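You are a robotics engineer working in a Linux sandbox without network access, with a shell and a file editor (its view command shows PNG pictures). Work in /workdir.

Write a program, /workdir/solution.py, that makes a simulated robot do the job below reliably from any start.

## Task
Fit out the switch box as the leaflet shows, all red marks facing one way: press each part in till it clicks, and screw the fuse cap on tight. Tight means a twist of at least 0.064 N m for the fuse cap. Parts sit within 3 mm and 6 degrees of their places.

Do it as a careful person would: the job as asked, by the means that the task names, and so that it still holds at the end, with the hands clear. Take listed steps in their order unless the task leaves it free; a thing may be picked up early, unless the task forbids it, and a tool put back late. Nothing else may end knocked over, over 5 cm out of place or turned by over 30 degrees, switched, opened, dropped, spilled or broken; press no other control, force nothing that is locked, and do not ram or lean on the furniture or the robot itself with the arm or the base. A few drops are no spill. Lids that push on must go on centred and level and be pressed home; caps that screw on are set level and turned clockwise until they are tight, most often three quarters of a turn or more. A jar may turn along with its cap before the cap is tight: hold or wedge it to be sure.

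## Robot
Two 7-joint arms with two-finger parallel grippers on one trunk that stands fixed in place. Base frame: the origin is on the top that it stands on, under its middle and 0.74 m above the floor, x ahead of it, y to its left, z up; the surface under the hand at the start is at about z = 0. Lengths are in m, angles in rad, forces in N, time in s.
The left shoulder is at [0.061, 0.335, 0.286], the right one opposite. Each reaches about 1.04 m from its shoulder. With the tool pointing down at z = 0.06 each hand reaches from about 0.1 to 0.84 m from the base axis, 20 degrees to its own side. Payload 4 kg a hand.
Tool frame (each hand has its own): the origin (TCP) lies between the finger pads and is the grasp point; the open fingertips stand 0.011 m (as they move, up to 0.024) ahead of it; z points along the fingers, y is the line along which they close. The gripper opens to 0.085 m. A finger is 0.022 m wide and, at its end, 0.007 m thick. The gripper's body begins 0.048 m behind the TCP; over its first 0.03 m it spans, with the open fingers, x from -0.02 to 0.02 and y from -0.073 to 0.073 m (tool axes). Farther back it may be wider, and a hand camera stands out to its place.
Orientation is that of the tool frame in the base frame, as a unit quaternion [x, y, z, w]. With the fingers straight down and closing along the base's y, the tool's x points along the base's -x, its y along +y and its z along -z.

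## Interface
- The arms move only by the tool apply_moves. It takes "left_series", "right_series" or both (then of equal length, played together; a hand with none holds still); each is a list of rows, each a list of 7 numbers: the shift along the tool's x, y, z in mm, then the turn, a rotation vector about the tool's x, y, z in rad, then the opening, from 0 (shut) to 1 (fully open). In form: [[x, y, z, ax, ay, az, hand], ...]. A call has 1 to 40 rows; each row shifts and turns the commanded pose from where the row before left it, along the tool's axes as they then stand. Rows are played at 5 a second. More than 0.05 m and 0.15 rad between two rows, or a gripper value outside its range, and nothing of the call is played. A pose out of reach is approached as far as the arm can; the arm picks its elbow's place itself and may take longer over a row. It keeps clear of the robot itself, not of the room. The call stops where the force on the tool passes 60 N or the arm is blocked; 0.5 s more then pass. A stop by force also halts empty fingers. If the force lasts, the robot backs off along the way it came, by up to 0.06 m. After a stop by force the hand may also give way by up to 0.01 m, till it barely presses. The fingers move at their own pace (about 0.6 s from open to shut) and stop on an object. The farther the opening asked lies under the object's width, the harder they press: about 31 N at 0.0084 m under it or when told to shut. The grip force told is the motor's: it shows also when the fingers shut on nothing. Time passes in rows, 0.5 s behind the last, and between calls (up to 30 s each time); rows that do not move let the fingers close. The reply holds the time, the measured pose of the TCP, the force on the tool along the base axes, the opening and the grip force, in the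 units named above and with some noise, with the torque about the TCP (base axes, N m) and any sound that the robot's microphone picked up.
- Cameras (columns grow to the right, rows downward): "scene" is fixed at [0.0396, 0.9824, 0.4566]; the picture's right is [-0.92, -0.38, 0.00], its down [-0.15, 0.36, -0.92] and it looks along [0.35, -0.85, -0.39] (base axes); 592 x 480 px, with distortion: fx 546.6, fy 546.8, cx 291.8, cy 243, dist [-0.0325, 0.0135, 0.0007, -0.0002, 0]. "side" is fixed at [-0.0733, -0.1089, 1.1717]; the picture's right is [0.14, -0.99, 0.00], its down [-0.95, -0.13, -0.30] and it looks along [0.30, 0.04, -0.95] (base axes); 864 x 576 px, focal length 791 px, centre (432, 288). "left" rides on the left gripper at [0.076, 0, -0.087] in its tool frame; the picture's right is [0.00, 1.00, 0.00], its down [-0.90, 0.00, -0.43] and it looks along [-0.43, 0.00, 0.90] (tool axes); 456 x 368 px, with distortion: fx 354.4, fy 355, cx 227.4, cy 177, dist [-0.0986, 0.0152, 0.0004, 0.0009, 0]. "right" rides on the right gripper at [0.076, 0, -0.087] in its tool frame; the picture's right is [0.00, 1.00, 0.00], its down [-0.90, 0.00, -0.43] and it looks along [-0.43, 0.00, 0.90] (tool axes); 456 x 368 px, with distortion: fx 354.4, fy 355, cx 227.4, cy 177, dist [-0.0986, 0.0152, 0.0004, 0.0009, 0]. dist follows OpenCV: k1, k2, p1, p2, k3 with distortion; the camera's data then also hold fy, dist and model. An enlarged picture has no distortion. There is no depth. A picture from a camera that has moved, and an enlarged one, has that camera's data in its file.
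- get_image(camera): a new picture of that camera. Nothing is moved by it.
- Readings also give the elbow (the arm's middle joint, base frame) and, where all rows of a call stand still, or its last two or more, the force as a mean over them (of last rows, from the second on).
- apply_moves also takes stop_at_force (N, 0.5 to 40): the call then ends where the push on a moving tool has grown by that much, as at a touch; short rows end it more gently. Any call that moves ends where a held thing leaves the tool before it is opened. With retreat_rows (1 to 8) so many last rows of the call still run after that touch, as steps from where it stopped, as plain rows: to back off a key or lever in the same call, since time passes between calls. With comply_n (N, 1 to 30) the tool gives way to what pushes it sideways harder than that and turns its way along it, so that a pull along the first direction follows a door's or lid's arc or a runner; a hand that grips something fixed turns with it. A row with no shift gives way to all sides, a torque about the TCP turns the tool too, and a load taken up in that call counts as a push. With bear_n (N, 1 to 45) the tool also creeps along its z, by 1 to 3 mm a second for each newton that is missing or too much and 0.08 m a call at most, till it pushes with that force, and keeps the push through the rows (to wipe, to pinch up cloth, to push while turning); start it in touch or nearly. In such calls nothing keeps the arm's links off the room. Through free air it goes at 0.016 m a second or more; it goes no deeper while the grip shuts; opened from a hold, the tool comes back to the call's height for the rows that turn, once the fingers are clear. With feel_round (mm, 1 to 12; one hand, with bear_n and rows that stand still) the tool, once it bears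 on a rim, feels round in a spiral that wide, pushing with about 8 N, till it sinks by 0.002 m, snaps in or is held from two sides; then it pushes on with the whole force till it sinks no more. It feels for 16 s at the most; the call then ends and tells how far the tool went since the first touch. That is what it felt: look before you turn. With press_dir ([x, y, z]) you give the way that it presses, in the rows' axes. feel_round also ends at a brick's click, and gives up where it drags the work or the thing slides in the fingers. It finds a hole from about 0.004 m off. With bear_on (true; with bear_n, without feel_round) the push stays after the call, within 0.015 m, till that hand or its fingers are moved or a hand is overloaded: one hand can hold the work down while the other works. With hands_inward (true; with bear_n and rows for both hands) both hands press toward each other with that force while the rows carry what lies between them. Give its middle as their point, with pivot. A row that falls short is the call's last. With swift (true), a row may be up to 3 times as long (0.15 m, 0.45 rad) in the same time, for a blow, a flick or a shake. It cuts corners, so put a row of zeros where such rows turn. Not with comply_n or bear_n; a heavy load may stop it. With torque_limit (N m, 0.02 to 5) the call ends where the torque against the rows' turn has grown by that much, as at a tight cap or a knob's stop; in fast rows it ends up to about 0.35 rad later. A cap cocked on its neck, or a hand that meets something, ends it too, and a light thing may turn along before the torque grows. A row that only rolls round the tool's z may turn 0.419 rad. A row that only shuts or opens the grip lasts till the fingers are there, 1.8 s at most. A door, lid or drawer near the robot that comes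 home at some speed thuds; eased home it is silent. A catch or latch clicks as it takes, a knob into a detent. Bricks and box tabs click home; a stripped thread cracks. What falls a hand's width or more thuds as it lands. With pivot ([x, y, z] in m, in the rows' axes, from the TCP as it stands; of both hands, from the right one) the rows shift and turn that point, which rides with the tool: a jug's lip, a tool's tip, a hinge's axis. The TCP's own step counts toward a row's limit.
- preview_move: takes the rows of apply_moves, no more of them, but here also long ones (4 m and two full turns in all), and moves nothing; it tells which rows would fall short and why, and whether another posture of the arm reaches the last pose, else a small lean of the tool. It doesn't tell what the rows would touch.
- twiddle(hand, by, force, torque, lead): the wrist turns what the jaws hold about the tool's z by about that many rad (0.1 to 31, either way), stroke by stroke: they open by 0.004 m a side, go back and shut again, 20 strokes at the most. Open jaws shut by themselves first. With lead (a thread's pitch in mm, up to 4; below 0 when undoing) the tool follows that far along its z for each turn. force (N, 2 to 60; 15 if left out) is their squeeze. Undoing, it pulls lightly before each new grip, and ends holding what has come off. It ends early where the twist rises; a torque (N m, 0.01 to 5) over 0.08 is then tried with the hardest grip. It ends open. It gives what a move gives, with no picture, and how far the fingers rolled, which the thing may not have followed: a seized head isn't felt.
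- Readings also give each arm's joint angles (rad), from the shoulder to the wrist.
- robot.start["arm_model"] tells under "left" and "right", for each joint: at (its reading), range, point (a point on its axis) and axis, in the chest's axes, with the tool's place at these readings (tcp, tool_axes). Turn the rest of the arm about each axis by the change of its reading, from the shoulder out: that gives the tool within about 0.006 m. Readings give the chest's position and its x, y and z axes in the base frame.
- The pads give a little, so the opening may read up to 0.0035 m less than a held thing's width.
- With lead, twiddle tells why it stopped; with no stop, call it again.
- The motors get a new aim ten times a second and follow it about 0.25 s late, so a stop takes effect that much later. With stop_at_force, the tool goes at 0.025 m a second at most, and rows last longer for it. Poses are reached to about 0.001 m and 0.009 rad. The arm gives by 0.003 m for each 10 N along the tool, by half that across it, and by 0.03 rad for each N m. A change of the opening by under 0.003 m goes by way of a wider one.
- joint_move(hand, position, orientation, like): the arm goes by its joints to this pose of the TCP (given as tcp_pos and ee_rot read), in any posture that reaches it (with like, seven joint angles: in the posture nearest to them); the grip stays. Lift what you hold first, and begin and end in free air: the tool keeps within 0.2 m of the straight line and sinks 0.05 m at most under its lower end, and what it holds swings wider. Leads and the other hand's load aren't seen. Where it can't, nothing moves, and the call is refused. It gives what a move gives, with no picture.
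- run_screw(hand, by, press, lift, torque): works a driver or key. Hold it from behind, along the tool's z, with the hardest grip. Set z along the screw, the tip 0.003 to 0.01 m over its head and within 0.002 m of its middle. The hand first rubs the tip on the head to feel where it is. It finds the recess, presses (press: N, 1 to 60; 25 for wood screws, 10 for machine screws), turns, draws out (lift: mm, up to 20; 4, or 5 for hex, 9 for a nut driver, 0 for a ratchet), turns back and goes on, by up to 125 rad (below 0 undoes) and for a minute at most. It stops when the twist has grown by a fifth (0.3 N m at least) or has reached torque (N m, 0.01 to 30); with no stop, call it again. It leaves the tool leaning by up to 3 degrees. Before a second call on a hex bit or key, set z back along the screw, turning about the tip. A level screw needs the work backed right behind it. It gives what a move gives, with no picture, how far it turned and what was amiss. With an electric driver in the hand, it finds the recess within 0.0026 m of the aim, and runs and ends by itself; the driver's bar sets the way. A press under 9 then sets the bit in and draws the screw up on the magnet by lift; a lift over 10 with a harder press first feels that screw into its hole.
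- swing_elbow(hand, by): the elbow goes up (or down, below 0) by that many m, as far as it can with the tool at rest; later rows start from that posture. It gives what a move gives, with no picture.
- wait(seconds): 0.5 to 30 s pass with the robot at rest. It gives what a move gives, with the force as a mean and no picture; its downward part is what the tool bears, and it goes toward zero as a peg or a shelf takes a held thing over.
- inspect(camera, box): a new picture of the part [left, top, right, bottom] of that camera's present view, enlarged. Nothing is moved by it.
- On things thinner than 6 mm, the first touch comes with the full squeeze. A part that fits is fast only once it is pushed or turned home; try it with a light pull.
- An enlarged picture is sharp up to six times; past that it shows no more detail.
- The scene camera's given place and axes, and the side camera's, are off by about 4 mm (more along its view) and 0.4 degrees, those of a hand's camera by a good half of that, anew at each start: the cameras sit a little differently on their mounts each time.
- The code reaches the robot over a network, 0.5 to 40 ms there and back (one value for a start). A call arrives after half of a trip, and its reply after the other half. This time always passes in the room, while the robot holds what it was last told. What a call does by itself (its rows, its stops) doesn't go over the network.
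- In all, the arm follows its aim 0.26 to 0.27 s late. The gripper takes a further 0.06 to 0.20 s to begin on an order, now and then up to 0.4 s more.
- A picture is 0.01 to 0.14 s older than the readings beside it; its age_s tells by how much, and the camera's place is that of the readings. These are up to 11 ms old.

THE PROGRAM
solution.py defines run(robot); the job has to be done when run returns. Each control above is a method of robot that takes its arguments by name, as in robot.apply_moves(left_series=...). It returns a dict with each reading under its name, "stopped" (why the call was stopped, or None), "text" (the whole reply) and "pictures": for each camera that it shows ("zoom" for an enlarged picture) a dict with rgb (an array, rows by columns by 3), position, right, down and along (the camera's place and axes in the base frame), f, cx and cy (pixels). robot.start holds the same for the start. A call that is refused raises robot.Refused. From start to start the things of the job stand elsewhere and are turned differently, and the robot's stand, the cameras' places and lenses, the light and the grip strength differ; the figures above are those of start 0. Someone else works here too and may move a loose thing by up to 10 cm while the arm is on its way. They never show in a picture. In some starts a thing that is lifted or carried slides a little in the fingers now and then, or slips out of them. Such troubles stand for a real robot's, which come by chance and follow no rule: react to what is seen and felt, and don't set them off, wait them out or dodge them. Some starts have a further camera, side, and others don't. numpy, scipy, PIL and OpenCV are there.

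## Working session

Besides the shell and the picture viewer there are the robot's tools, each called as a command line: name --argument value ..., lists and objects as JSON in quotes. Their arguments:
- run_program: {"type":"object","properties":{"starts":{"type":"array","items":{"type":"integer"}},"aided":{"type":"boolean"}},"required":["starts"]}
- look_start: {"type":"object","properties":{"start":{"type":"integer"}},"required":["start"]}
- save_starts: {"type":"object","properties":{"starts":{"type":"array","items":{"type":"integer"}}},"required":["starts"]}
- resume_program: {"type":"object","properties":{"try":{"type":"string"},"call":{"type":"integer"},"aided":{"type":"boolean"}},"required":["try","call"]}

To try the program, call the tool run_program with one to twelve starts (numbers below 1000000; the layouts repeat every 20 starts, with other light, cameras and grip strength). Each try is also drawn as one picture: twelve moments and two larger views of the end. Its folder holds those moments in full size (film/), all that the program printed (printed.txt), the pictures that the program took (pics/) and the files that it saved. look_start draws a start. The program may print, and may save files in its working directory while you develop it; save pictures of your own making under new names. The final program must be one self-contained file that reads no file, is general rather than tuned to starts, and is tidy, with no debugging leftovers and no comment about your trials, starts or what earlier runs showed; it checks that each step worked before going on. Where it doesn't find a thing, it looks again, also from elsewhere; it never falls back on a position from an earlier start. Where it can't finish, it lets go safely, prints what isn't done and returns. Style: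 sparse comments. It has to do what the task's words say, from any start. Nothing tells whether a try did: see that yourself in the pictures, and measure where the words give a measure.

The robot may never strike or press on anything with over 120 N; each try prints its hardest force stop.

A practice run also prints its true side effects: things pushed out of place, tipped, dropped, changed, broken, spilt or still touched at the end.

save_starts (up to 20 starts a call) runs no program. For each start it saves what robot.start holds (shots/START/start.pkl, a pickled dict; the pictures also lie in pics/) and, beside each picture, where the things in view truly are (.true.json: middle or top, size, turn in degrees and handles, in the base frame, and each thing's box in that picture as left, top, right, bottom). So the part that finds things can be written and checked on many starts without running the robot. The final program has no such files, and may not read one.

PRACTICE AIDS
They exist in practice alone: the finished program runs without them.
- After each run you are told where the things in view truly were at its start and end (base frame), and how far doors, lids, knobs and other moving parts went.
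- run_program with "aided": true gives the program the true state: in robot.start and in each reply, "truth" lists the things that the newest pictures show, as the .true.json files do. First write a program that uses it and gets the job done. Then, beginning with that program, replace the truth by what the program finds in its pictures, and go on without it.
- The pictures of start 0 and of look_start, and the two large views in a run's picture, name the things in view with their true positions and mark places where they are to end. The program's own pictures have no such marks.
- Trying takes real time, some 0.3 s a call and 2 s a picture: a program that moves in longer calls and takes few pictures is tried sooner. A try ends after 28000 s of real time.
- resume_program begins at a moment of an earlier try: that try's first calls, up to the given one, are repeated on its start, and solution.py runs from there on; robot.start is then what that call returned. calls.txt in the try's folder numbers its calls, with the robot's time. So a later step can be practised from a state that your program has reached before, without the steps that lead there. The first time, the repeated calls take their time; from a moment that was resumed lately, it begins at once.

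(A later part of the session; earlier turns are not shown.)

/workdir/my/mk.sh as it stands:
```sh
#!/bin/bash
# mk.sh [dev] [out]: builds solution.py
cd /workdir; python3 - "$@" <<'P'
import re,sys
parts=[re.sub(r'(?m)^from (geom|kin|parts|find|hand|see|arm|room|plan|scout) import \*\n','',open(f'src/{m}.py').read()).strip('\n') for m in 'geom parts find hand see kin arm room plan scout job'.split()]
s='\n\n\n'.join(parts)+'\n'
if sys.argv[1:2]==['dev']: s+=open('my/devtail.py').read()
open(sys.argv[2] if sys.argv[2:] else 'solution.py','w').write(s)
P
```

```bash
cd /workdir && cut -c1-200 runs/021_start0/log.txt | sed -n '171,600p' | grep -v -E "^ *[0-9]+ +[0-9.]+ (box|held|over) " | sed -e 's/stopped in row \([0-9]*\) (\(left\|right\) hand): the force.*/STOP \1/' | head -330
```

```text
 240  544.5 == fan regulator
 240  544.5 plan direct left cost 0.5 lean 0 goal [392.7 -81.4  24. ]
 243  549.7 add fan regulator mid [306.4 365.5  24.5] yaw -152.4 tilt 0.0 fit 0.96 v1
 243  549.7 examined fan regulator -> [-0.3 -0.3  0. ] [-0.  0.  0.]
 248  555.8    apply l {'stop_at_force': 5} [305.8 366.   46.8] F [-0.2, -0.6, 0.1] gap 0.0653 
 250  558.5 pick True gap 44.7
 258  571.9    apply l {'stop_at_force': 5} [393.4 -81.2  68.4] F [-0.1, -1.3, 0.7] gap 0.0447 
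 259  573.6    apply l {'bear_n': 18} [393.2 -81.6  67.1] F [-3.5, 4.7, 16.6] gap 0.0447 heard: snap
 259  573.6 in True [ 0.7 -0.1 -0.4] [0.  0.1 0.1]
 261  575.7 eased [-1.7  1.2 13.3]
 265  579.4 seated True [-0.3 -0.1  0. ] [0.  0.2 0.2] fit 0.71
 265  579.4 done fan regulator clicks 4
 265  579.4 == fuse holder
 265  579.4 plan direct left cost 0.1 lean 0 goal [312.6  33.7  24. ]
 268  587.2 add fuse holder mid [491.3 361.5  22. ] yaw 29.1 tilt 0.0 fit 0.83 v1
 268  587.2 examined fuse holder -> [ 0.5 -0.6  0. ] [ 0.  -0.   0.1]
 271  587.2 add fuse mid [527.1 397.   17.3] yaw 4.5 tilt 29.6 fit 0.50 v1
 275  594.2    apply l {'stop_at_force': 5} [490.6 361.5  46.7] F [-0.3, 0.5, -0.4] gap 0.0649 
 277  596.9 pick True gap 45.2
 285  607.4    apply l {'stop_at_force': 5} [312.7  34.3  72.7] F [1.1, -0.7, -1.0] gap 0.0452 STOP 16
 286  609.1    apply l {'bear_n': 18} [312.8  34.3  66.8] F [-1.2, 4.7, 18.3] gap 0.0452 heard: snap
 286  609.1 in True [-0.3  0.5  0. ] [-0.  -0.1  0.3]
 288  611.2 eased [-1.1  2.2 13.5]
 292  615.2 seated True [-0.1 -0.3 -0.2] [ 0.  -0.1 -0. ] fit 0.88
 292  615.2 done fuse holder clicks 5
 292  615.2 == narrow switch
 292  615.2 plan direct None
 292  615.2 plan STAGE None
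 292  615.2 plan STAGE None
 292  615.2 DOUBT [258.  229.8  21. ]
 292  615.2 TROUBLE no way to grip the narrow switch
 292  615.2 plan direct right cost 0.4 lean 0 goal [311.3   8.7  24. ]
 296  649.1 add narrow switch mid [258.3 229.7  21. ] yaw -178.8 tilt 0.0 fit 0.83 v1
 296  649.1 examined narrow switch -> [-1.5  0.6  0. ] [ 0.  -0.   0.1]
 304  656.6    apply r {'stop_at_force': 5} [258.6 229.8  45.2] F [-0.4, -0.8, 0.1] gap 0.0654 
 306  659.1 pick True gap 45.2
 312  666.8 TROUBLE the narrow switch cannot be fitted as it is held
 317  677.4    apply r {'stop_at_force': 2.5} [360.7 221.6  45.4] F [0.7, -0.4, 0.3] gap 0.0447 STOP 17
 320  680.8 plan direct right cost 0.0 lean 0 goal [312.7   8.2  24. ]
 323  682.7 add narrow switch mid [361.3 221.3  21. ] yaw -135.1 tilt 0.0 fit 0.89 v1
 323  682.7 examined narrow switch -> [-1.6  0.6  0.8] [ 0.2 -0.1 -0.1]
 329  689.0    apply r {'stop_at_force': 5} [361.7 220.9  46.1] F [0.7, -0.3, -0.6] gap 0.0649 
 331  691.6 pick True gap 45.3
 334  695.0 TROUBLE the narrow switch cannot be fitted as it is held
 338  704.4    apply r {'stop_at_force': 2.5} [361.1 221.   46.8] F [-0.1, 0.2, 0.9] gap 0.0453 STOP 16
 341  707.8 plan direct right cost 0.4 lean 0 goal [312.5   8.8  24.1]
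 344  719.0 add narrow switch mid [360.6 219.5  21. ] yaw -134.4 tilt 0.0 fit 0.89 v1
 344  719.0 examined narrow switch -> [-0.4  0.6  0.5] [0.  0.  0.5]
 348  724.2    apply r {'stop_at_force': 5} [359.4 218.9  46. ] F [0.0, -0.2, -0.6] gap 0.0648 
 350  726.9 pick True gap 44.6
 358  749.9    apply r {'stop_at_force': 5} [312.3   7.8  71.2] F [0.6, 0.8, -0.1] gap 0.0446 STOP 17
 359  751.6    apply r {'bear_n': 18} [312.4   7.8  66. ] F [-2.0, -0.5, 20.4] gap 0.0446 heard: snap
 359  751.6 in True [-0.6 -0.4 -0.8] [-0.3 -0.1 -0.2]
 361  753.7 eased [-0.4  0.1 12.7]
 365  757.3 seated True [-0.1  0.4 -0.7] [0.  0.  0.3] fit 0.75
 365  757.3 done narrow switch clicks 6
 365  757.3 == two-pin socket
 365  757.3 plan direct left cost 0.4 lean 0 goal [311.6 -29.2  24.1]
 369  771.8 add two-pin socket mid [306.8 521.8  15. ] yaw 130.7 tilt 0.0 fit 0.97 v1
 369  771.8 examined two-pin socket -> [-0.4  0.9 -0. ] [-0.   0.   0.1]
 373  777.2    apply l {'stop_at_force': 5} [307.5 522.2  42.5] F [-0.1, -1.0, -0.3] gap 0.065 
 375  779.7 pick True gap 45.3
 383  791.3    apply l {'stop_at_force': 5} [310.7 -28.8  67.3] F [-0.5, -0.2, 3.2] gap 0.0453 
 384  793.0    apply l {'bear_n': 18} [311.1 -29.1  66.4] F [-1.0, 4.1, 20.2] gap 0.0449 heard: snap
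 384  793.0 in True [-0.6 -1.   0.4] [ 0.1  0.3 -0.1]
 386  795.1 eased [-2.5  3.2 15.3]
 390  798.7 seated True [0.5 0.3 0.1] [ 0.  -0.3 -0.2] fit 0.80
 390  798.7 done two-pin socket clicks 7
 390  798.7 == wide switch
 390  798.7 plan direct left cost 0.1 lean 0 goal [308.4 -78.4  24. ]
 393  804.7 add wide switch mid [195.2 -37.1  17. ] yaw -29.5 tilt 0.0 fit 0.80 v2
 393  804.7 examined wide switch -> [-0.1 -0.7  0. ] [ 0. -0.  0.]
 395  804.7 add knob mid [207.7 -26.5  18.8] yaw -25.4 tilt 82.1 fit 0.60 v1
 395  804.7 pick False gap 85.1
 395  804.7 plan direct None
 395  804.7 plan STAGE left cost 0.4 lean 0 goal [360. 220.   4.]
 397  820.5 add wide switch mid [195.2 -36.4  17. ] yaw -29.7 tilt 0.0 fit 0.74 v3
 397  820.5 examined wide switch -> [-0.3  0.6 -0. ] [-0.   0.  -0.2]
 401  827.6    apply l {'stop_at_force': 5} [195.1 -36.6  42.1] F [0.3, 0.2, 0.2] gap 0.0691 
 403  830.3 pick True gap 49.2
 407  840.5    apply l {'stop_at_force': 2.5} [360.1 220.4  46.4] F [-0.6, 0.9, -0.1] gap 0.0492 STOP 16
 411  846.1 visit left [152. 364.   0.] 0.34
 415  849.2 visit left [364. 408.   0.] 0.34
 418  849.2 add fuse mid [455.6 439.5  17.1] yaw -18.1 tilt 27.7 fit 0.50 v1
 419  852.4 visit left [359.9 220.4  21.3] 0.25
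 420  852.4 add wide switch mid [360.4 220.1  21. ] yaw 90.7 tilt 0.0 fit 0.94 v1
 420  852.4 examined wide switch -> [-0.3 -0.5 -0.3] [-0.1  0.2  0.6]
 420  852.4 plan direct left cost 0.1 lean 0 goal [308.4 -78.4  24. ]
 423  860.7 add wide switch mid [360.9 220.4  21. ] yaw 90.6 tilt 0.0 fit 0.91 v1
 423  860.7 examined wide switch -> [ 0.2 -0.5  0. ] [ 0.  -0.  -0.1]
 427  865.9    apply l {'stop_at_force': 5} [360.6 219.6  46.3] F [-0.3, 0.6, -0.6] gap 0.0647 
 431  870.4 DOUBT [360.9 220.4  21. ]
 431  870.4 TROUBLE the wide switch was not in the grip
 432  872.0 visit left [360. 220.   0.] 0.34
 434  872.0 add wide switch mid [389.2 308.2  21. ] yaw 91.0 tilt 0.0 fit 0.93 v1
 434  872.0 plan direct left cost 0.1 lean 0 goal [308.4 -78.4  24. ]
 437  875.2 add wide switch mid [389.8 307.7  21. ] yaw 91.2 tilt 0.0 fit 0.93 v1
 437  875.2 examined wide switch -> [-0.5 -0.6 -0. ] [ 0.  -0.   0.1]
 441  880.4    apply l {'stop_at_force': 5} [389.6 308.   46.5] F [0.5, 0.4, -0.2] gap 0.0647 
 443  883.1 pick True gap 44.9
 451  897.0    apply l {'stop_at_force': 5} [308.8 -79.1  67.7] F [0.1, 0.4, 0.8] gap 0.0449 
 452  898.7    apply l {'bear_n': 18} [309.2 -79.   66.5] F [-3.0, 5.0, 18.4] gap 0.0449 heard: snap
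 452  898.7 in True [ 0.1  0.6 -0. ] [ 0.  -0.2  0.2]
 454  900.8 eased [-1.4  1.  11.6]
 458  904.5 seated True [-0.1  0.4 -0.5] [0.1 0.1 0.3] fit 0.70
 458  904.5 done wide switch clicks 8
 458  904.5 == frame
 458  904.5 plan direct left cost 0.1 lean 0 goal [395.  -31.9  42.1]
 462  910.0 add frame mid [ 379.8 -270.8   16. ] yaw 91.0 tilt 0.0 fit 0.68 v3
 462  910.0 examined frame -> [ 0.2  0.5 -0. ] [ 0. -0. -0.]
 465  910.0 add fuse cap mid [ 427.  -325.2   13.6] yaw 1.5 tilt 86.9 fit 0.62 v1
 466  910.0 add fuse mid [ 395.9 -331.4   10.5] yaw -33.8 tilt 81.1 fit 0.86 v1
 467  910.0 add fuse mid [ 479.5 -348.3   19.9] yaw 7.5 tilt 0.0 fit 0.50 v1
 470  918.3    apply l {'stop_at_force': 5} [ 379.2 -271.    32.7] F [-0.6, -0.5, -0.4] gap 0.0788 
 472  920.8 pick True gap 58.4
 480  929.8    apply l {'stop_at_force': 5} [395.3 -32.3  66.5] F [-0.4, -1.0, 1.4] gap 0.0584 
 481  931.6    apply l {'bear_n': 18} [394.9 -32.5  65. ] F [-5.5, 4.3, 18.3] gap 0.0584 heard: snap
 481  931.6 in True [-0.4  0.3 -0.7] [ 0.1  0.2 -0.3]
 483  933.6 eased [-0.9  2.  10.7]
 487  937.1 seated True [-0.5  0.2  0.4] [ 0.2 -0.5 -0. ] fit 0.76
 487  937.1 done frame clicks 9
 487  937.1 == frame
 488  939.4 visit left [400. 308.   0.] 0.34
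 491  943.0 visit left [236.  64.   0.] 0.34
 494  947.2 visit left [204. 420.   0.] 0.34
 499  952.9 visit left [ 452. -196.    0.] 0.34
 502  952.9 add fuse cap mid [ 379.6 -144.2   14.8] yaw -9.7 tilt 112.8 fit 0.55 v1
 503  952.9 add knob mid [ 463.4 -335.1   18.1] yaw 73.1 tilt 115.6 fit 0.43 v1
 504  952.9 add fuse mid [ 436.4 -247.4   12.4] yaw -3.7 tilt 33.1 fit 0.43 v1
 505  952.9 add fuse mid [ 439.5 -292.2    6. ] yaw -2.7 tilt 74.9 fit 0.47 v1
 507  960.5 visit left [ 72. 160.   0.] 0.34
 509  960.5 add fuse mid [200.9 197.8  12.4] yaw -11.5 tilt 70.1 fit 0.52 v1
 510  960.5 add fuse mid [200.3 164.5  12.3] yaw -10.7 tilt 68.9 fit 0.53 v1
 512  968.8 visit left [516. 480.   0.] 0.34
 514  972.5 visit left [668. 276.   0.] 0.34
 516  976.0 visit left [ 395.9 -331.4   10.5] 0.25
 517  976.0 add fuse mid [ 395.6 -331.3   12. ] yaw -54.4 tilt 86.0 fit 0.80 v2
 517  976.0 examined fuse -> [-2.8 -0.7 -0. ] [-2.4  4.7  0.2]
 520  989.5 visit right [ 427.  -325.2   13.6] 0.25
 521  989.5 add fuse mid [ 424.5 -331.9   15.3] yaw -140.5 tilt 63.4 fit 0.73 v2
 521  989.5 examined fuse cap -> [12.5  1.9  4.1] [-83.1 -69.4  91.4]
 522  993.0 visit right [ 379.6 -144.2   14.8] 0.25
 523  993.0 examined fuse cap -> GONE
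 524  997.2 visit right [200.3 164.5  12.3] 0.25
 525  997.2 examined fuse -> GONE
 526  999.7 visit right [200.9 197.8  12.4] 0.25
 527  999.7 examined fuse -> GONE
 528 1005.9 visit right [ 479.5 -348.3   19.9] 0.25
 529 1005.9 add fuse mid [ 480.  -348.1   17. ] yaw 2.4 tilt 26.8 fit 0.68 v1
 529 1005.9 examined fuse -> [ 7.6  1.3 -1.1] [  4.5 -26.4   1.5]
 530 1012.5 visit right [ 480.  -348.1   17. ] 0.25
 531 1012.5 add knob mid [ 474.9 -332.5   17.6] yaw -157.2 tilt 62.3 fit 0.62 v1
 531 1012.5 examined fuse -> [-3.5 23.3 12.2] [  -2.8   82.5 -144. ]
 532 1019.5 visit right [ 474.9 -332.5   17.6] 0.25
 533 1019.5 add fuse mid [ 475.7 -328.4   15.3] yaw -18.4 tilt 59.4 fit 0.71 v2
 533 1019.5 examined knob -> [15.  -0.7  1.9] [-74.2 -55.6  76.5]
 535 1032.0 visit left [455.6 439.5  17.1] 0.25
 536 1032.0 add fuse mid [452.1 442.5  17.8] yaw 85.2 tilt 29.7 fit 0.68 v1
 536 1032.0 examined fuse -> [ 1.  -6.4  4.1] [-33.9 -19.6   1. ]
 537 1038.8 visit left [452.1 442.5  17.8] 0.25
 538 1038.8 add fuse mid [458.3 441.9  17. ] yaw -125.1 tilt 25.4 fit 0.63 v1
 538 1038.8 examined fuse -> [-5.1 -2.4  1. ] [-17.1  40.    1.2]
 539 1045.5 visit left [458.3 441.9  17. ] 0.25
 540 1045.5 add fuse mid [463.8 441.9  17.7] yaw -12.7 tilt 28.5 fit 0.58 v1
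 540 1045.5 examined fuse -> [14.4  6.1  6.6] [ 17.  -38.7  -1.1]
 541 1052.0 visit left [463.8 441.9  17.7] 0.25
 542 1052.0 examined fuse -> GONE
 543 1056.3 visit left [527.1 397.   17.3] 0.25
 544 1056.3 add fuse mid [528.6 393.9  17.6] yaw -7.2 tilt 29.3 fit 0.56 v1
 544 1056.3 examined fuse -> [ 5.4 -3.8 -0.4] [ -2.4 -15.5  -0.5]
 545 1062.9 visit left [528.6 393.9  17.6] 0.25
 546 1062.9 examined fuse -> GONE
 548 1070.9 visit left [ 439.5 -292.2    6. ] 0.25
 549 1070.9 add fuse mid [ 438.9 -290.8   17.9] yaw 6.7 tilt 27.7 fit 0.63 v1
 549 1070.9 examined fuse -> [ 1.  -3.6 20.8] [-101.6    2.3    5.1]
 550 1077.5 visit left [ 438.9 -290.8   17.9] 0.25
 551 1077.5 examined fuse -> GONE
 552 1085.8 visit left [ 463.4 -335.1   18.1] 0.25
 553 1085.8 add fuse mid [ 458.4 -330.    12. ] yaw -87.0 tilt 89.5 fit 0.89 v2
 553 1085.8 examined knob -> [ -2.7 -14.7  -8.4] [ -32.1  -12.4 -118. ]
 554 1088.9 visit left [ 436.4 -247.4   12.4] 0.25
 555 1088.9 add fuse mid [ 438.5 -241.1   18.5] yaw -18.7 tilt 29.9 fit 0.61 v1
 555 1088.9 examined fuse -> [ 1.4 -4.8  8.6] [-54.9  10.1   0.8]
 556 1095.7 visit left [ 438.5 -241.1   18.5] 0.25
 557 1095.7 examined fuse -> GONE
 562 1114.3 visit right [  70.7 -395.6   18.2] 0.25
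 563 1114.3 examined knob -> GONE
 565 1124.8 visit right [ 160. -500.    0.] 0.34
 567 1124.8 add fuse mid [ 278.5 -469.2    8. ] yaw -64.2 tilt 85.6 fit 0.48 v1
 568 1127.4 visit right [ 292. -496.    0.] 0.34
 572 1127.4 add fuse mid [ 358.1 -469.3   17.7] yaw 8.0 tilt 25.0 fit 0.47 v1
 574 1127.4 add fuse mid [ 307.9 -470.4   17.4] yaw -10.9 tilt 25.0 fit 0.55 v1
 575 1131.9 visit right [ 424. -468.    0.] 0.34
 576 1131.9 add frame mid [ 462.7 -265.     9. ] yaw 91.2 tilt 0.0 fit 0.59 v1
 577 1131.9 add fuse mid [ 530.7 -445.6   17.6] yaw 4.3 tilt 24.3 fit 0.50 v1
 579 1135.8 visit right [ 462.7 -265.     9. ] 0.25
 580 1135.8 add frame mid [ 466.4 -269.4   16. ] yaw 91.1 tilt 0.0 fit 0.63 v2
 580 1135.8 examined frame -> [-4.5 -3.6  7. ] [-0.   0.  -0.1]
 581 1143.6 visit right [ 466.4 -269.4   16. ] 0.25
 582 1143.6 add frame mid [ 466.1 -269.9   16. ] yaw 91.2 tilt 0.0 fit 0.61 v3
 582 1143.6 examined frame -> [-0.6  0.3 -0. ] [0.  0.  0.1]
 583 1148.5 visit right [ 307.9 -470.4   17.4] 0.25
 584 1148.5 examined fuse -> GONE
 585 1152.5 visit right [ 530.7 -445.6   17.6] 0.25
 586 1152.5 examined fuse -> GONE
 587 1155.6 visit right [ 536. -428.    0.] 0.34
 592 1160.1 visit right [ 278.5 -469.2    8. ] 0.25
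 593 1160.1 examined fuse -> GONE
 594 1163.0 visit right [ 358.1 -469.3   17.7] 0.25
 595 1163.0 examined fuse -> GONE
 596 1170.9 visit right [  44. -176.    0.] 0.34
 599 1170.9 add night lamp mid [ 211.8 -274.1   34. ] yaw 155.3 tilt 18.8 fit 0.62 v1
 600 1175.9 visit right [ 211.8 -274.1   34. ] 0.25
 601 1175.9 add night lamp mid [ 222.4 -286.3   32.7] yaw -0.4 tilt 14.2 fit 0.62 v1
 601 1175.9 examined night lamp -> [-15.5  14.9  -1.4] [14.4 -0.4 23.8]
 602 1182.3 visit right [ 222.4 -286.3   32.7] 0.25
 603 1182.3 add night lamp mid [ 221.8 -290.6   34.7] yaw -5.8 tilt 29.7 fit 0.72 v1
 603 1182.3 examined night lamp -> [-7.  -4.7  4. ] [-18.1  13.1  -3.9]
 603 1182.3 seek False 13 parts
 603 1182.3 plan direct right cost 0.1 lean 0 goal [309.3 -28.4  42. ]
 607 1195.4 add frame mid [ 465.9 -270.1   16. ] yaw 91.2 tilt 0.0 fit 0.64 v3
 607 1195.4 examined frame -> [-0.1  0.1 -0. ] [ 0.  -0.   0.1]
 609 1195.4 add fuse mid [ 529.1 -282.3   17. ] yaw 0.2 tilt 28.6 fit 0.57 v1
 613 1195.4 add fuse mid [ 439.3 -304.    16.4] yaw 13.0 tilt 24.8 fit 0.48 v1
 613 1195.4 pick False gap 84.9
 614 1203.6 visit right [ 221.8 -290.6   34.7] 0.25
 615 1203.6 add night lamp mid [ 222.6 -287.2   29.4] yaw 86.2 tilt 33.3 fit 0.57 v1
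 615 1203.6 examined night lamp -> [-1.7  9.  -3.4] [ 12.4  21.  -81.9]
 616 1210.5 visit right [ 222.6 -287.2   29.4] 0.25
 617 1210.5 add night lamp mid [ 227.5 -286.8   30.2] yaw 37.6 tilt 60.0 fit 0.65 v1
 617 1210.5 examined night lamp -> [  6.  -19.    2.3] [-17.7 -27.  -70.9]
 618 1217.3 visit right [ 227.5 -286.8   30.2] 0.25
 619 1217.3 add night lamp mid [ 223.5 -286.8   30. ] yaw 84.0 tilt 33.3 fit 0.53 v1
 619 1217.3 examined night lamp -> [-17.8  -0.6   7.8] [16.8 28.8 69.4]
 620 1222.5 visit right [ 529.1 -282.3   17. ] 0.25
 621 1222.5 examined fuse -> GONE
 622 1228.0 visit right [ 223.5 -286.8   30. ] 0.25
 623 1228.0 add night lamp mid [ 226.8 -286.5   29.5] yaw 143.1 tilt 59.8 fit 0.65 v1
 623 1228.0 examined night lamp -> [  7.2 -16.9   2.3] [-32.5   5.2  65.1]
 624 1234.9 visit right [ 226.8 -286.5   29.5] 0.25
 625 1234.9 add night lamp mid [ 223.9 -287.1   28.9] yaw 88.1 tilt 33.2 fit 0.56 v1
 625 1234.9 examined night lamp -> [12.7 11.   6. ] [ 29.4  -8.4 -63.7]
 626 1242.3 visit right [ 223.9 -287.1   28.9] 0.25
 627 1242.3 add night lamp mid [ 224.7 -291.4   33.7] yaw 92.1 tilt 38.8 fit 0.69 v1
 627 1242.3 examined night lamp -> [-5.6 -6.   3.2] [-5.4  1.7  6. ]
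 628 1249.3 visit right [ 224.7 -291.4   33.7] 0.25
 629 1249.3 add night lamp mid [ 224.8 -286.6   33.7] yaw 88.0 tilt 27.1 fit 0.61 v1
 629 1249.3 examined night lamp -> [7.4 4.8 1.3] [11.  -4.4 -7.5]
 630 1256.8 visit right [ 224.8 -286.6   33.7] 0.25
 631 1256.8 add night lamp mid [ 224.9 -288.4   27.8] yaw 14.6 tilt 44.8 fit 0.70 v1
 631 1256.8 examined night lamp -> [ 1.2 -6.9 -3.8] [-11.6 -16.9 -79.8]
 632 1263.6 visit right [ 224.9 -288.4   27.8] 0.25
 633 1263.6 add night lamp mid [ 219.9 -283.4   34.5] yaw 169.8 tilt 0.0 fit 0.52 v1
 633 1263.6 examined night lamp -> [-19.    8.5  17.1] [ -0.   45.  -19.7]
 634 1270.4 visit right [ 219.9 -283.4   34.5] 0.25
 635 1270.4 add night lamp mid [ 224.  -288.6   27.4] yaw 86.7 tilt 41.8 fit 0.58 v1
 635 1270.4 examined night lamp -> [25.  -1.   0.6] [ 35.7 -28.5 -79.9]
 636 1277.5 visit right [ 224.  -288.6   27.4] 0.25
 637 1277.5 examined night lamp -> GONE
 638 1281.9 visit right [ 439.3 -304.    16.4] 0.25
 639 1281.9 examined fuse -> GONE
 641 1289.9 visit left [ 12. 456.   0.] 0.34
 643 1293.7 TROUBLE no clear way
 643 1293.7 TROUBLE no clear way
 645 1303.0 visit right [  16. -580.    0.] 0.34
 649 1309.7 visit right [ 696. -464.    0.] 0.34
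 652 1324.0 visit left [616. 592.   0.] 0.34
 654 1327.4 visit left [260. 600.   0.] 0.34
 657 1334.8 visit left [ 280. -180.    0.] 0.34
 661 1338.9 visit left [516. 136.   0.] 0.34
 663 1344.8 visit left [ 280. -300.    0.] 0.34
 668 1351.7 visit left [296. 292.   0.] 0.34
 672 1359.3 visit right [ 588. -464.    0.] 0.34
 673 1359.3 add frame mid [ 464.5 -269.4   16. ] yaw 91.2 tilt 0.0 fit 0.52 v1
 677 1363.5 visit right [ 556. -308.    0.] 0.34
 679 1363.5 add knob mid [ 641.7 -277.3   17.9] yaw 130.3 tilt 73.4 fit 0.72 v1
 679 1363.5 add knob mid [ 735.5 -328.2    8.2] yaw -147.2 tilt 0.0 fit 0.49 v1
 680 1363.5 add fuse mid [ 528.1 -241.2   10.8] yaw 8.6 tilt 79.6 fit 0.52 v1
 682 1374.0 visit right [ 696. -300.    0.] 0.34
 684 1374.0 add fuse cap mid [ 742.  -250.    14.8] yaw 150.5 tilt 97.4 fit 0.53 v1
 685 1377.5 visit right [ 464.5 -269.4   16. ] 0.25
 686 1377.5 add frame mid [ 465.9 -269.8   16. ] yaw 91.2 tilt 0.0 fit 0.72 v1
 686 1377.5 examined frame -> [-0.4 -1.4  0. ] [-0.   0.   0.1]
 687 1384.6 visit right [ 465.9 -269.8   16. ] 0.25
 688 1384.6 add frame mid [ 466.1 -269.8   16. ] yaw 91.1 tilt 0.0 fit 0.70 v2
 688 1384.6 examined frame -> [ 0.  -0.2 -0. ] [-0.  -0.  -0.1]
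 688 1384.6 plan direct right cost 0.1 lean 0 goal [309.3 -28.4  42. ]
 691 1390.5 add frame mid [ 466.3 -269.7   16. ] yaw 91.3 tilt 0.0 fit 0.66 v3
 691 1390.5 examined frame -> [ 0.1 -0.2 -0. ] [ 0.  -0.   0.1]
 697 1398.7    apply r {'stop_at_force': 5} [ 466.7 -269.8   34.2] F [0.1, 0.1, -0.6] gap 0.0728 
 699 1401.2 pick True gap 59.0
 707 1410.1    apply r {'stop_at_force': 5} [310.8 -23.3  73.1] F [-1.1, 0.4, -0.1] gap 0.059 STOP 10
 708 1411.9    apply r {'bear_n': 18} [311.2 -23.1  72.5] F [-1.2, -2.6, 18.0] gap 0.059 
 708 1411.9 in False [ 0.3 -0.2  6.3] [-0.2  0.1  0.3]
 717 1420.1    apply r {'stop_at_force': 5} [311.1 -24.7  72.4] F [-0.3, -0.2, 0.9] gap 0.059 STOP 10
 718 1421.8    apply r {'bear_n': 18} [311.2 -24.4  72. ] F [-1.2, -3.2, 16.8] gap 0.059 
 718 1421.8 in False [ 0.5 -0.3  6.4] [-0.2 -0.3 -0.1]
 727 1430.3    apply r {'stop_at_force': 5} [310.9 -31.6  65.4] F [-0.4, 0.7, 1.0] gap 0.059 
 728 1432.1    apply r {'bear_n': 18} [310.9 -31.2  63.7] F [-2.5, -3.1, 16.5] gap 0.059 heard: snap
 728 1432.1 in True [ 0.3  0.  -1. ] [ 0.5 -0.3 -0. ]
 730 1434.1 eased [-0.4 -1.3 11.5]
 734 1437.6 seated True [-0.   0.4  0.6] [ 0.1 -0.  -0. ] fit 0.65
 734 1437.6 done frame clicks 10
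 734 1437.6 == fuse
 734 1437.6 plan direct None
 734 1437.6 plan STAGE None
 734 1437.6 plan STAGE None
 734 1437.6 DOUBT [ 458.4 -330.    12. ]
 734 1437.6 TROUBLE no way to grip the fuse
 734 1437.6 plan direct None
 734 1437.6 plan STAGE None
 734 1437.6 plan STAGE None
 734 1437.6 DOUBT [ 474.6 -329.6   11.4]
 734 1437.6 TROUBLE no way to grip the fuse
 734 1437.6 plan direct right cost 0.7 lean 8 goal [313.3  33.6  41.5]
 737 1455.2 add fuse mid [ 273.8 -378.6   19.9] yaw 7.3 tilt 0.0 fit 0.85 v1
 737 1455.2 examined fuse -> [0.5 1.9 0. ] [ 0.   0.  -0.2]
 740 1455.2 add fuse cap mid [  68.9 -384.5   16.3] yaw 98.9 tilt 111.3 fit 0.40 v1
 743 1462.1    apply r {'stop_at_force': 5} [ 276.6 -378.4   49. ] F [-0.6, -0.6, -0.5] gap 0.0261 
 745 1464.8 pick True gap 6.4
 753 1474.1    apply r {'stop_at_force': 5} [322.2  46.7 104.4] F [1.1, -0.1, 1.0] gap 0.0064 STOP 12
 753 1474.1 in False [ 0.5 -0.3 10.8] [-0.  -0.  -0.1]
 762 1482.8    apply r {'stop_at_force': 5} [326.9  55.3 103. ] F [0.0, 0.6, 0.4] gap 0.0064 
 762 1482.8 in True [-0.2  1.   0.7] [-0.1  0.2 -0.1]
 764 1484.9 eased [ 1.1 -0.2  0.8]
 767 1487.4 seated False [-0.1  0.1 -0.2] [-0. -0. -0.] fit 0.36
 767 1487.4 DOUBT [361.6 -30.2  32.8]
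 767 1487.4 TROUBLE the fuse is not at its seat
 767 1487.4 plan direct None
 767 1487.4 plan STAGE None
```

View /workdir/start0/pics/000_side.png

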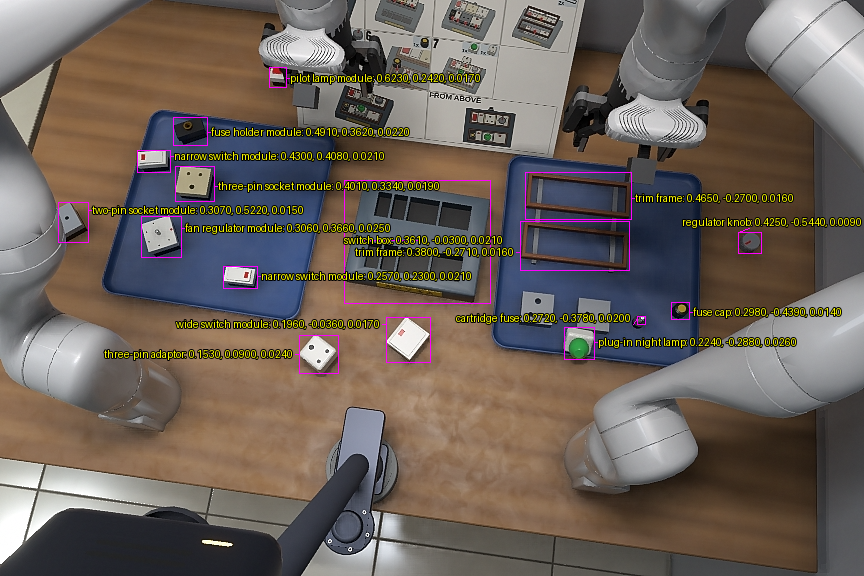

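```bash
cd /workdir; cat my/dev.py my/data.py my/mont.py my/truth.py; ls runs/021_start0 runs/021_start0/pics | head -20; export OMP_NUM_THREADS=1 OPENBLAS_NUM_THREADS=1; /usr/bin/time -v python3 my/replay.py 021_start0 160 170 2>&1 | egrep -v "^\s" ; python3 -c "
import cv2,glob
for f in sorted(glob.glob('runs/021_start0/pics/*_zoom.png'))[:30:4]: print(f,cv2.imread(f).shape)"
```

```text
import sys,json,glob,pickle; sys.path[:0]=['/workdir/src','/workdir/my']
from geom import *
from truth import truth
from mont import mont
np.set_printoptions(precision=3,suppress=True,linewidth=170)
def loadpic(f):
    d=json.load(open(f[:-4]+'.json')); d={k:(np.array(v) if isinstance(v,list) else v) for k,v in d.items()}
    d['rgb']=cv2.imread(f)[:,:,::-1].copy(); return d
def draw(view,items,k=1):
    im=cv2.resize(np.clip(view.rgb,0,255).astype(np.uint8)[:,:,::-1],None,fx=k,fy=k)
    for shape,T in items:
        i,P,uv,n,seen=view.outline(shape,T)
        for p in uv: cv2.circle(im,tuple((((p+0.5)*k-0.5)*16).astype(int)),10,(255,0,255),-1,cv2.LINE_AA,4)
    return im
def ortho(view,T,z,w,l,res=8,grid=10):
    xs=(np.arange(w*res)+0.5)/res-w/2; ys=l/2-(np.arange(l*res)+0.5)/res
    P=np.stack([*np.meshgrid(xs,ys),np.full((len(ys),len(xs)),z)],-1)*MM
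    im=np.clip(sample(view.rgb,view.project(apply(T,P))),0,255).astype(np.uint8)[:,:,::-1].copy()
    if grid:
      for x in np.arange(-200,201,grid):
        for y in np.arange(-200,201,grid): cv2.circle(im,(int((x+w/2)*res),int((l/2-y)*res)),2 if x==0 or y==0 else 1,(0,255,0),-1)
    return im
def yawof(T): return np.degrees(np.arctan2(T[1,0],T[0,0]))
def tiltof(T): return np.degrees(np.arccos(np.clip(T[2,2],-1,1)))
def ptruth(t): return pose(rot(Z,np.radians(t['yaw'])),[*t['centre'][:2],t['foot_top_z'][0]])
from dev import *
SETS=[20,21,22,23,25,27,31,33,35,37,38,39]
def load(s):
    d=pickle.load(open(f'/workdir/runs/019_start{s}/survey.pkl','rb'))
    F=sorted(glob.glob(f'/workdir/runs/019_start{s}/pics/*_zoom.png')); assert len(F)==10*len(d['log'])
    for i,l in enumerate(d['log']):
        for j,p in enumerate(l['pics']): p['rgb']=cv2.imread(F[10*i+j])[:,:,::-1].copy()
    return d
def K(p): return np.array([[p['f'],0,p['cx']-0.5],[0,p['f'],p['cy']-0.5],[0,0,1]])
def R(p): return np.c_[p['right'],p['down'],p['along']]
KIND={'cartridge fuse':'fuse','switch box':'box','pilot lamp module':'pilot lamp','narrow switch module':'narrow switch','three-pin socket module':'three-pin socket','fan regulator module':'fan regulator','fuse holder module':'fuse holder','two-pin socket module':'two-pin socket','wide switch module':'wide switch','trim frame':'frame','regulator knob':'knob','fuse cap':'fuse cap','three-pin adaptor':'adaptor','plug-in night lamp':'night lamp'}
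def things(s):
    out=[]
    for t in truth(s%20):
        if t['name'] in KIND:
            T=ptruth(t)
            if t['name']=='switch box': T=T@pose(p=[0,-0.008,0])
            out.append((KIND[t['name']],T,t))
    return out
def hires(l,k=3):
    p=l['pics'][0]; h,w=p['rgb'].shape[:2]
    q=dict(p,f=p['f']*k,cx=p['cx']*k,cy=p['cy']*k); im=cv2.resize(p['rgb'],None,fx=k,fy=k,interpolation=cv2.INTER_CUBIC)
    for t in l['pics'][1:]:
        H=K(q)@R(q).T@R(t)@np.linalg.inv(K(t))
        m=cv2.warpPerspective(np.ones(t['rgb'].shape[:2],np.uint8),H,im.shape[1::-1],flags=cv2.INTER_NEAREST)
        m=cv2.erode(m,np.ones((5,5),np.uint8))>0
        im[m]=cv2.warpPerspective(t['rgb'],H,im.shape[1::-1],flags=cv2.INTER_CUBIC)[m]
    q['rgb']=im; return q
def views(s,d=None,hand=None):
    d=d or load(s); M=pickle.load(open('/workdir/my/mounts.pkl','rb'))[s]
    return [View(hires(l),M[l['hand']]) for l in d['log'] if hand in (None,l['hand'])]
import cv2, numpy as np, sys
def mont(files, cols, out, scale=1.0):
    ims=[cv2.imread(f) if isinstance(f,str) else f for f in files]
    ims=[cv2.resize(i,None,fx=scale,fy=scale,interpolation=cv2.INTER_AREA if scale<1 else cv2.INTER_CUBIC) for i in ims]
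    h=max(i.shape[0] for i in ims); w=max(i.shape[1] for i in ims)
    rows=(len(ims)+cols-1)//cols
    M=np.zeros((rows*h,cols*w,3),np.uint8)
    for k,i in enumerate(ims):
        r,c=divmod(k,cols); M[r*h:r*h+i.shape[0],c*w:c*w+i.shape[1]]=i
    cv2.imwrite(out,M)
if __name__=='__main__':
    mont(sys.argv[4:],int(sys.argv[2]),sys.argv[1],float(sys.argv[3]))
import json,pickle
def truth(s):
    d=pickle.load(open(f'/workdir/shots/{s}/start.pkl','rb'))
    T={}
    for c in d['pictures']:
        for t in json.load(open(f'/workdir/shots/{s}/pics/000_{c}.true.json'))['things']:
            T[(t['name'],tuple(t['centre']))]=t
    return [T[k] for k in sorted(T)]
runs/021_start0:
calls.txt
film
film.png
log.txt
pics
printed.txt
rec.pkl
solution.py

runs/021_start0/pics:
000_left.json
000_left.png
000_right.json
000_right.png
000_scene.json
000_scene.png
000_side.json
000_side.png
004_zoom.json
bash: line 112: /usr/bin/time: No such file or directory
runs/021_start0/pics/004_zoom.png (373, 456, 3)
runs/021_start0/pics/014_zoom.png (373, 456, 3)
runs/021_start0/pics/024_zoom.png (373, 456, 3)
runs/021_start0/pics/036_zoom.png (373, 456, 3)
runs/021_start0/pics/048_zoom.png (373, 456, 3)
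runs/021_start0/pics/056_zoom.png (373, 456, 3)
runs/021_start0/pics/063_zoom.png (373, 456, 3)
runs/021_start0/pics/069_zoom.png (373, 456, 3)
```

```bash
cd /workdir && export OMP_NUM_THREADS=1 OPENBLAS_NUM_THREADS=1; cd runs/021_start0/pics; python3 ../../../my/mont.py /tmp/m.png 4 1 $(ls *_zoom.png | head -10) 042_zoom.png 048_zoom.png; cd /workdir; cat runs/021_start0/printed.txt | tail -20; time python3 my/replay.py 021_start0 160 170 | cut -c1-150 | tail -5
```

```text
narrow switch: no way to grip the narrow switch
narrow switch: the narrow switch cannot be fitted as it is held
narrow switch: the narrow switch cannot be fitted as it is held
wide switch: the wide switch was not in the grip
fuse: no way to grip the fuse
fuse: no way to grip the fuse
fuse: the fuse is not at its seat
fuse: no way to grip the fuse
Stopped: the fuse could not be fitted.
Not done: fuse, knob, fuse cap, adaptor, night lamp.
 803 1544.3 end cpu 356
 164  426.3 seek False 18 parts
 164  426.3 == pilot lamp
 164  426.3 plan direct left cost 1.2 lean 8 goal [397.5  31.1  24. ]
 168  441.0 add pilot lamp mid [623.3 241.8  16.5] yaw 91.8 tilt 0.0 fit 0.95 v1
 168  441.0 examined pilot lamp -> [-0.1 -0.2 -0. ] [ 0.  -0.  -0.1][ WARN:0@0.072] global loadsave.cpp:275 findDecoder imread_('042_zoom.png'): can't open/read file: check file path/integrity
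Traceback (most recent call last):
  File "/workdir/runs/021_start0/pics/../../../my/mont.py", line 12, in <module>
    mont(sys.argv[4:],int(sys.argv[2]),sys.argv[1],float(sys.argv[3]))
    ~~~~^^^^^^^^^^^^^^^^^^^^^^^^^^^^^^^^^^^^^^^^^^^^^^^^^^^^^^^^^^^^^^
  File "/workdir/runs/021_start0/pics/../../../my/mont.py", line 4, in mont
    ims=[cv2.resize(i,None,fx=scale,fy=scale,interpolation=cv2.INTER_AREA if scale<1 else cv2.INTER_CUBIC) for i in ims]
         ~~~~~~~~~~^^^^^^^^^^^^^^^^^^^^^^^^^^^^^^^^^^^^^^^^^^^^^^^^^^^^^^^^^^^^^^^^^^^^^^^^^^^^^^^^^^^^^^^
cv2.error: OpenCV(4.12.0) /io/opencv/modules/imgproc/src/resize.cpp:4208: error: (-215:Assertion failed) !ssize.empty() in function 'resize'


real	2m1.709s
user	1m58.296s
sys	0m1.718s
```

View /tmp/m.png

```text
The path /tmp/m.png does not exist. Please provide a valid path.
```

```bash
cd /workdir/runs/021_start0/pics; python3 ../../../my/mont.py /tmp/m.png 4 1 $(ls *_zoom.png | head -10) $(ls *_zoom.png | sed -n '19p;23p')
```

```text
(no output)
```

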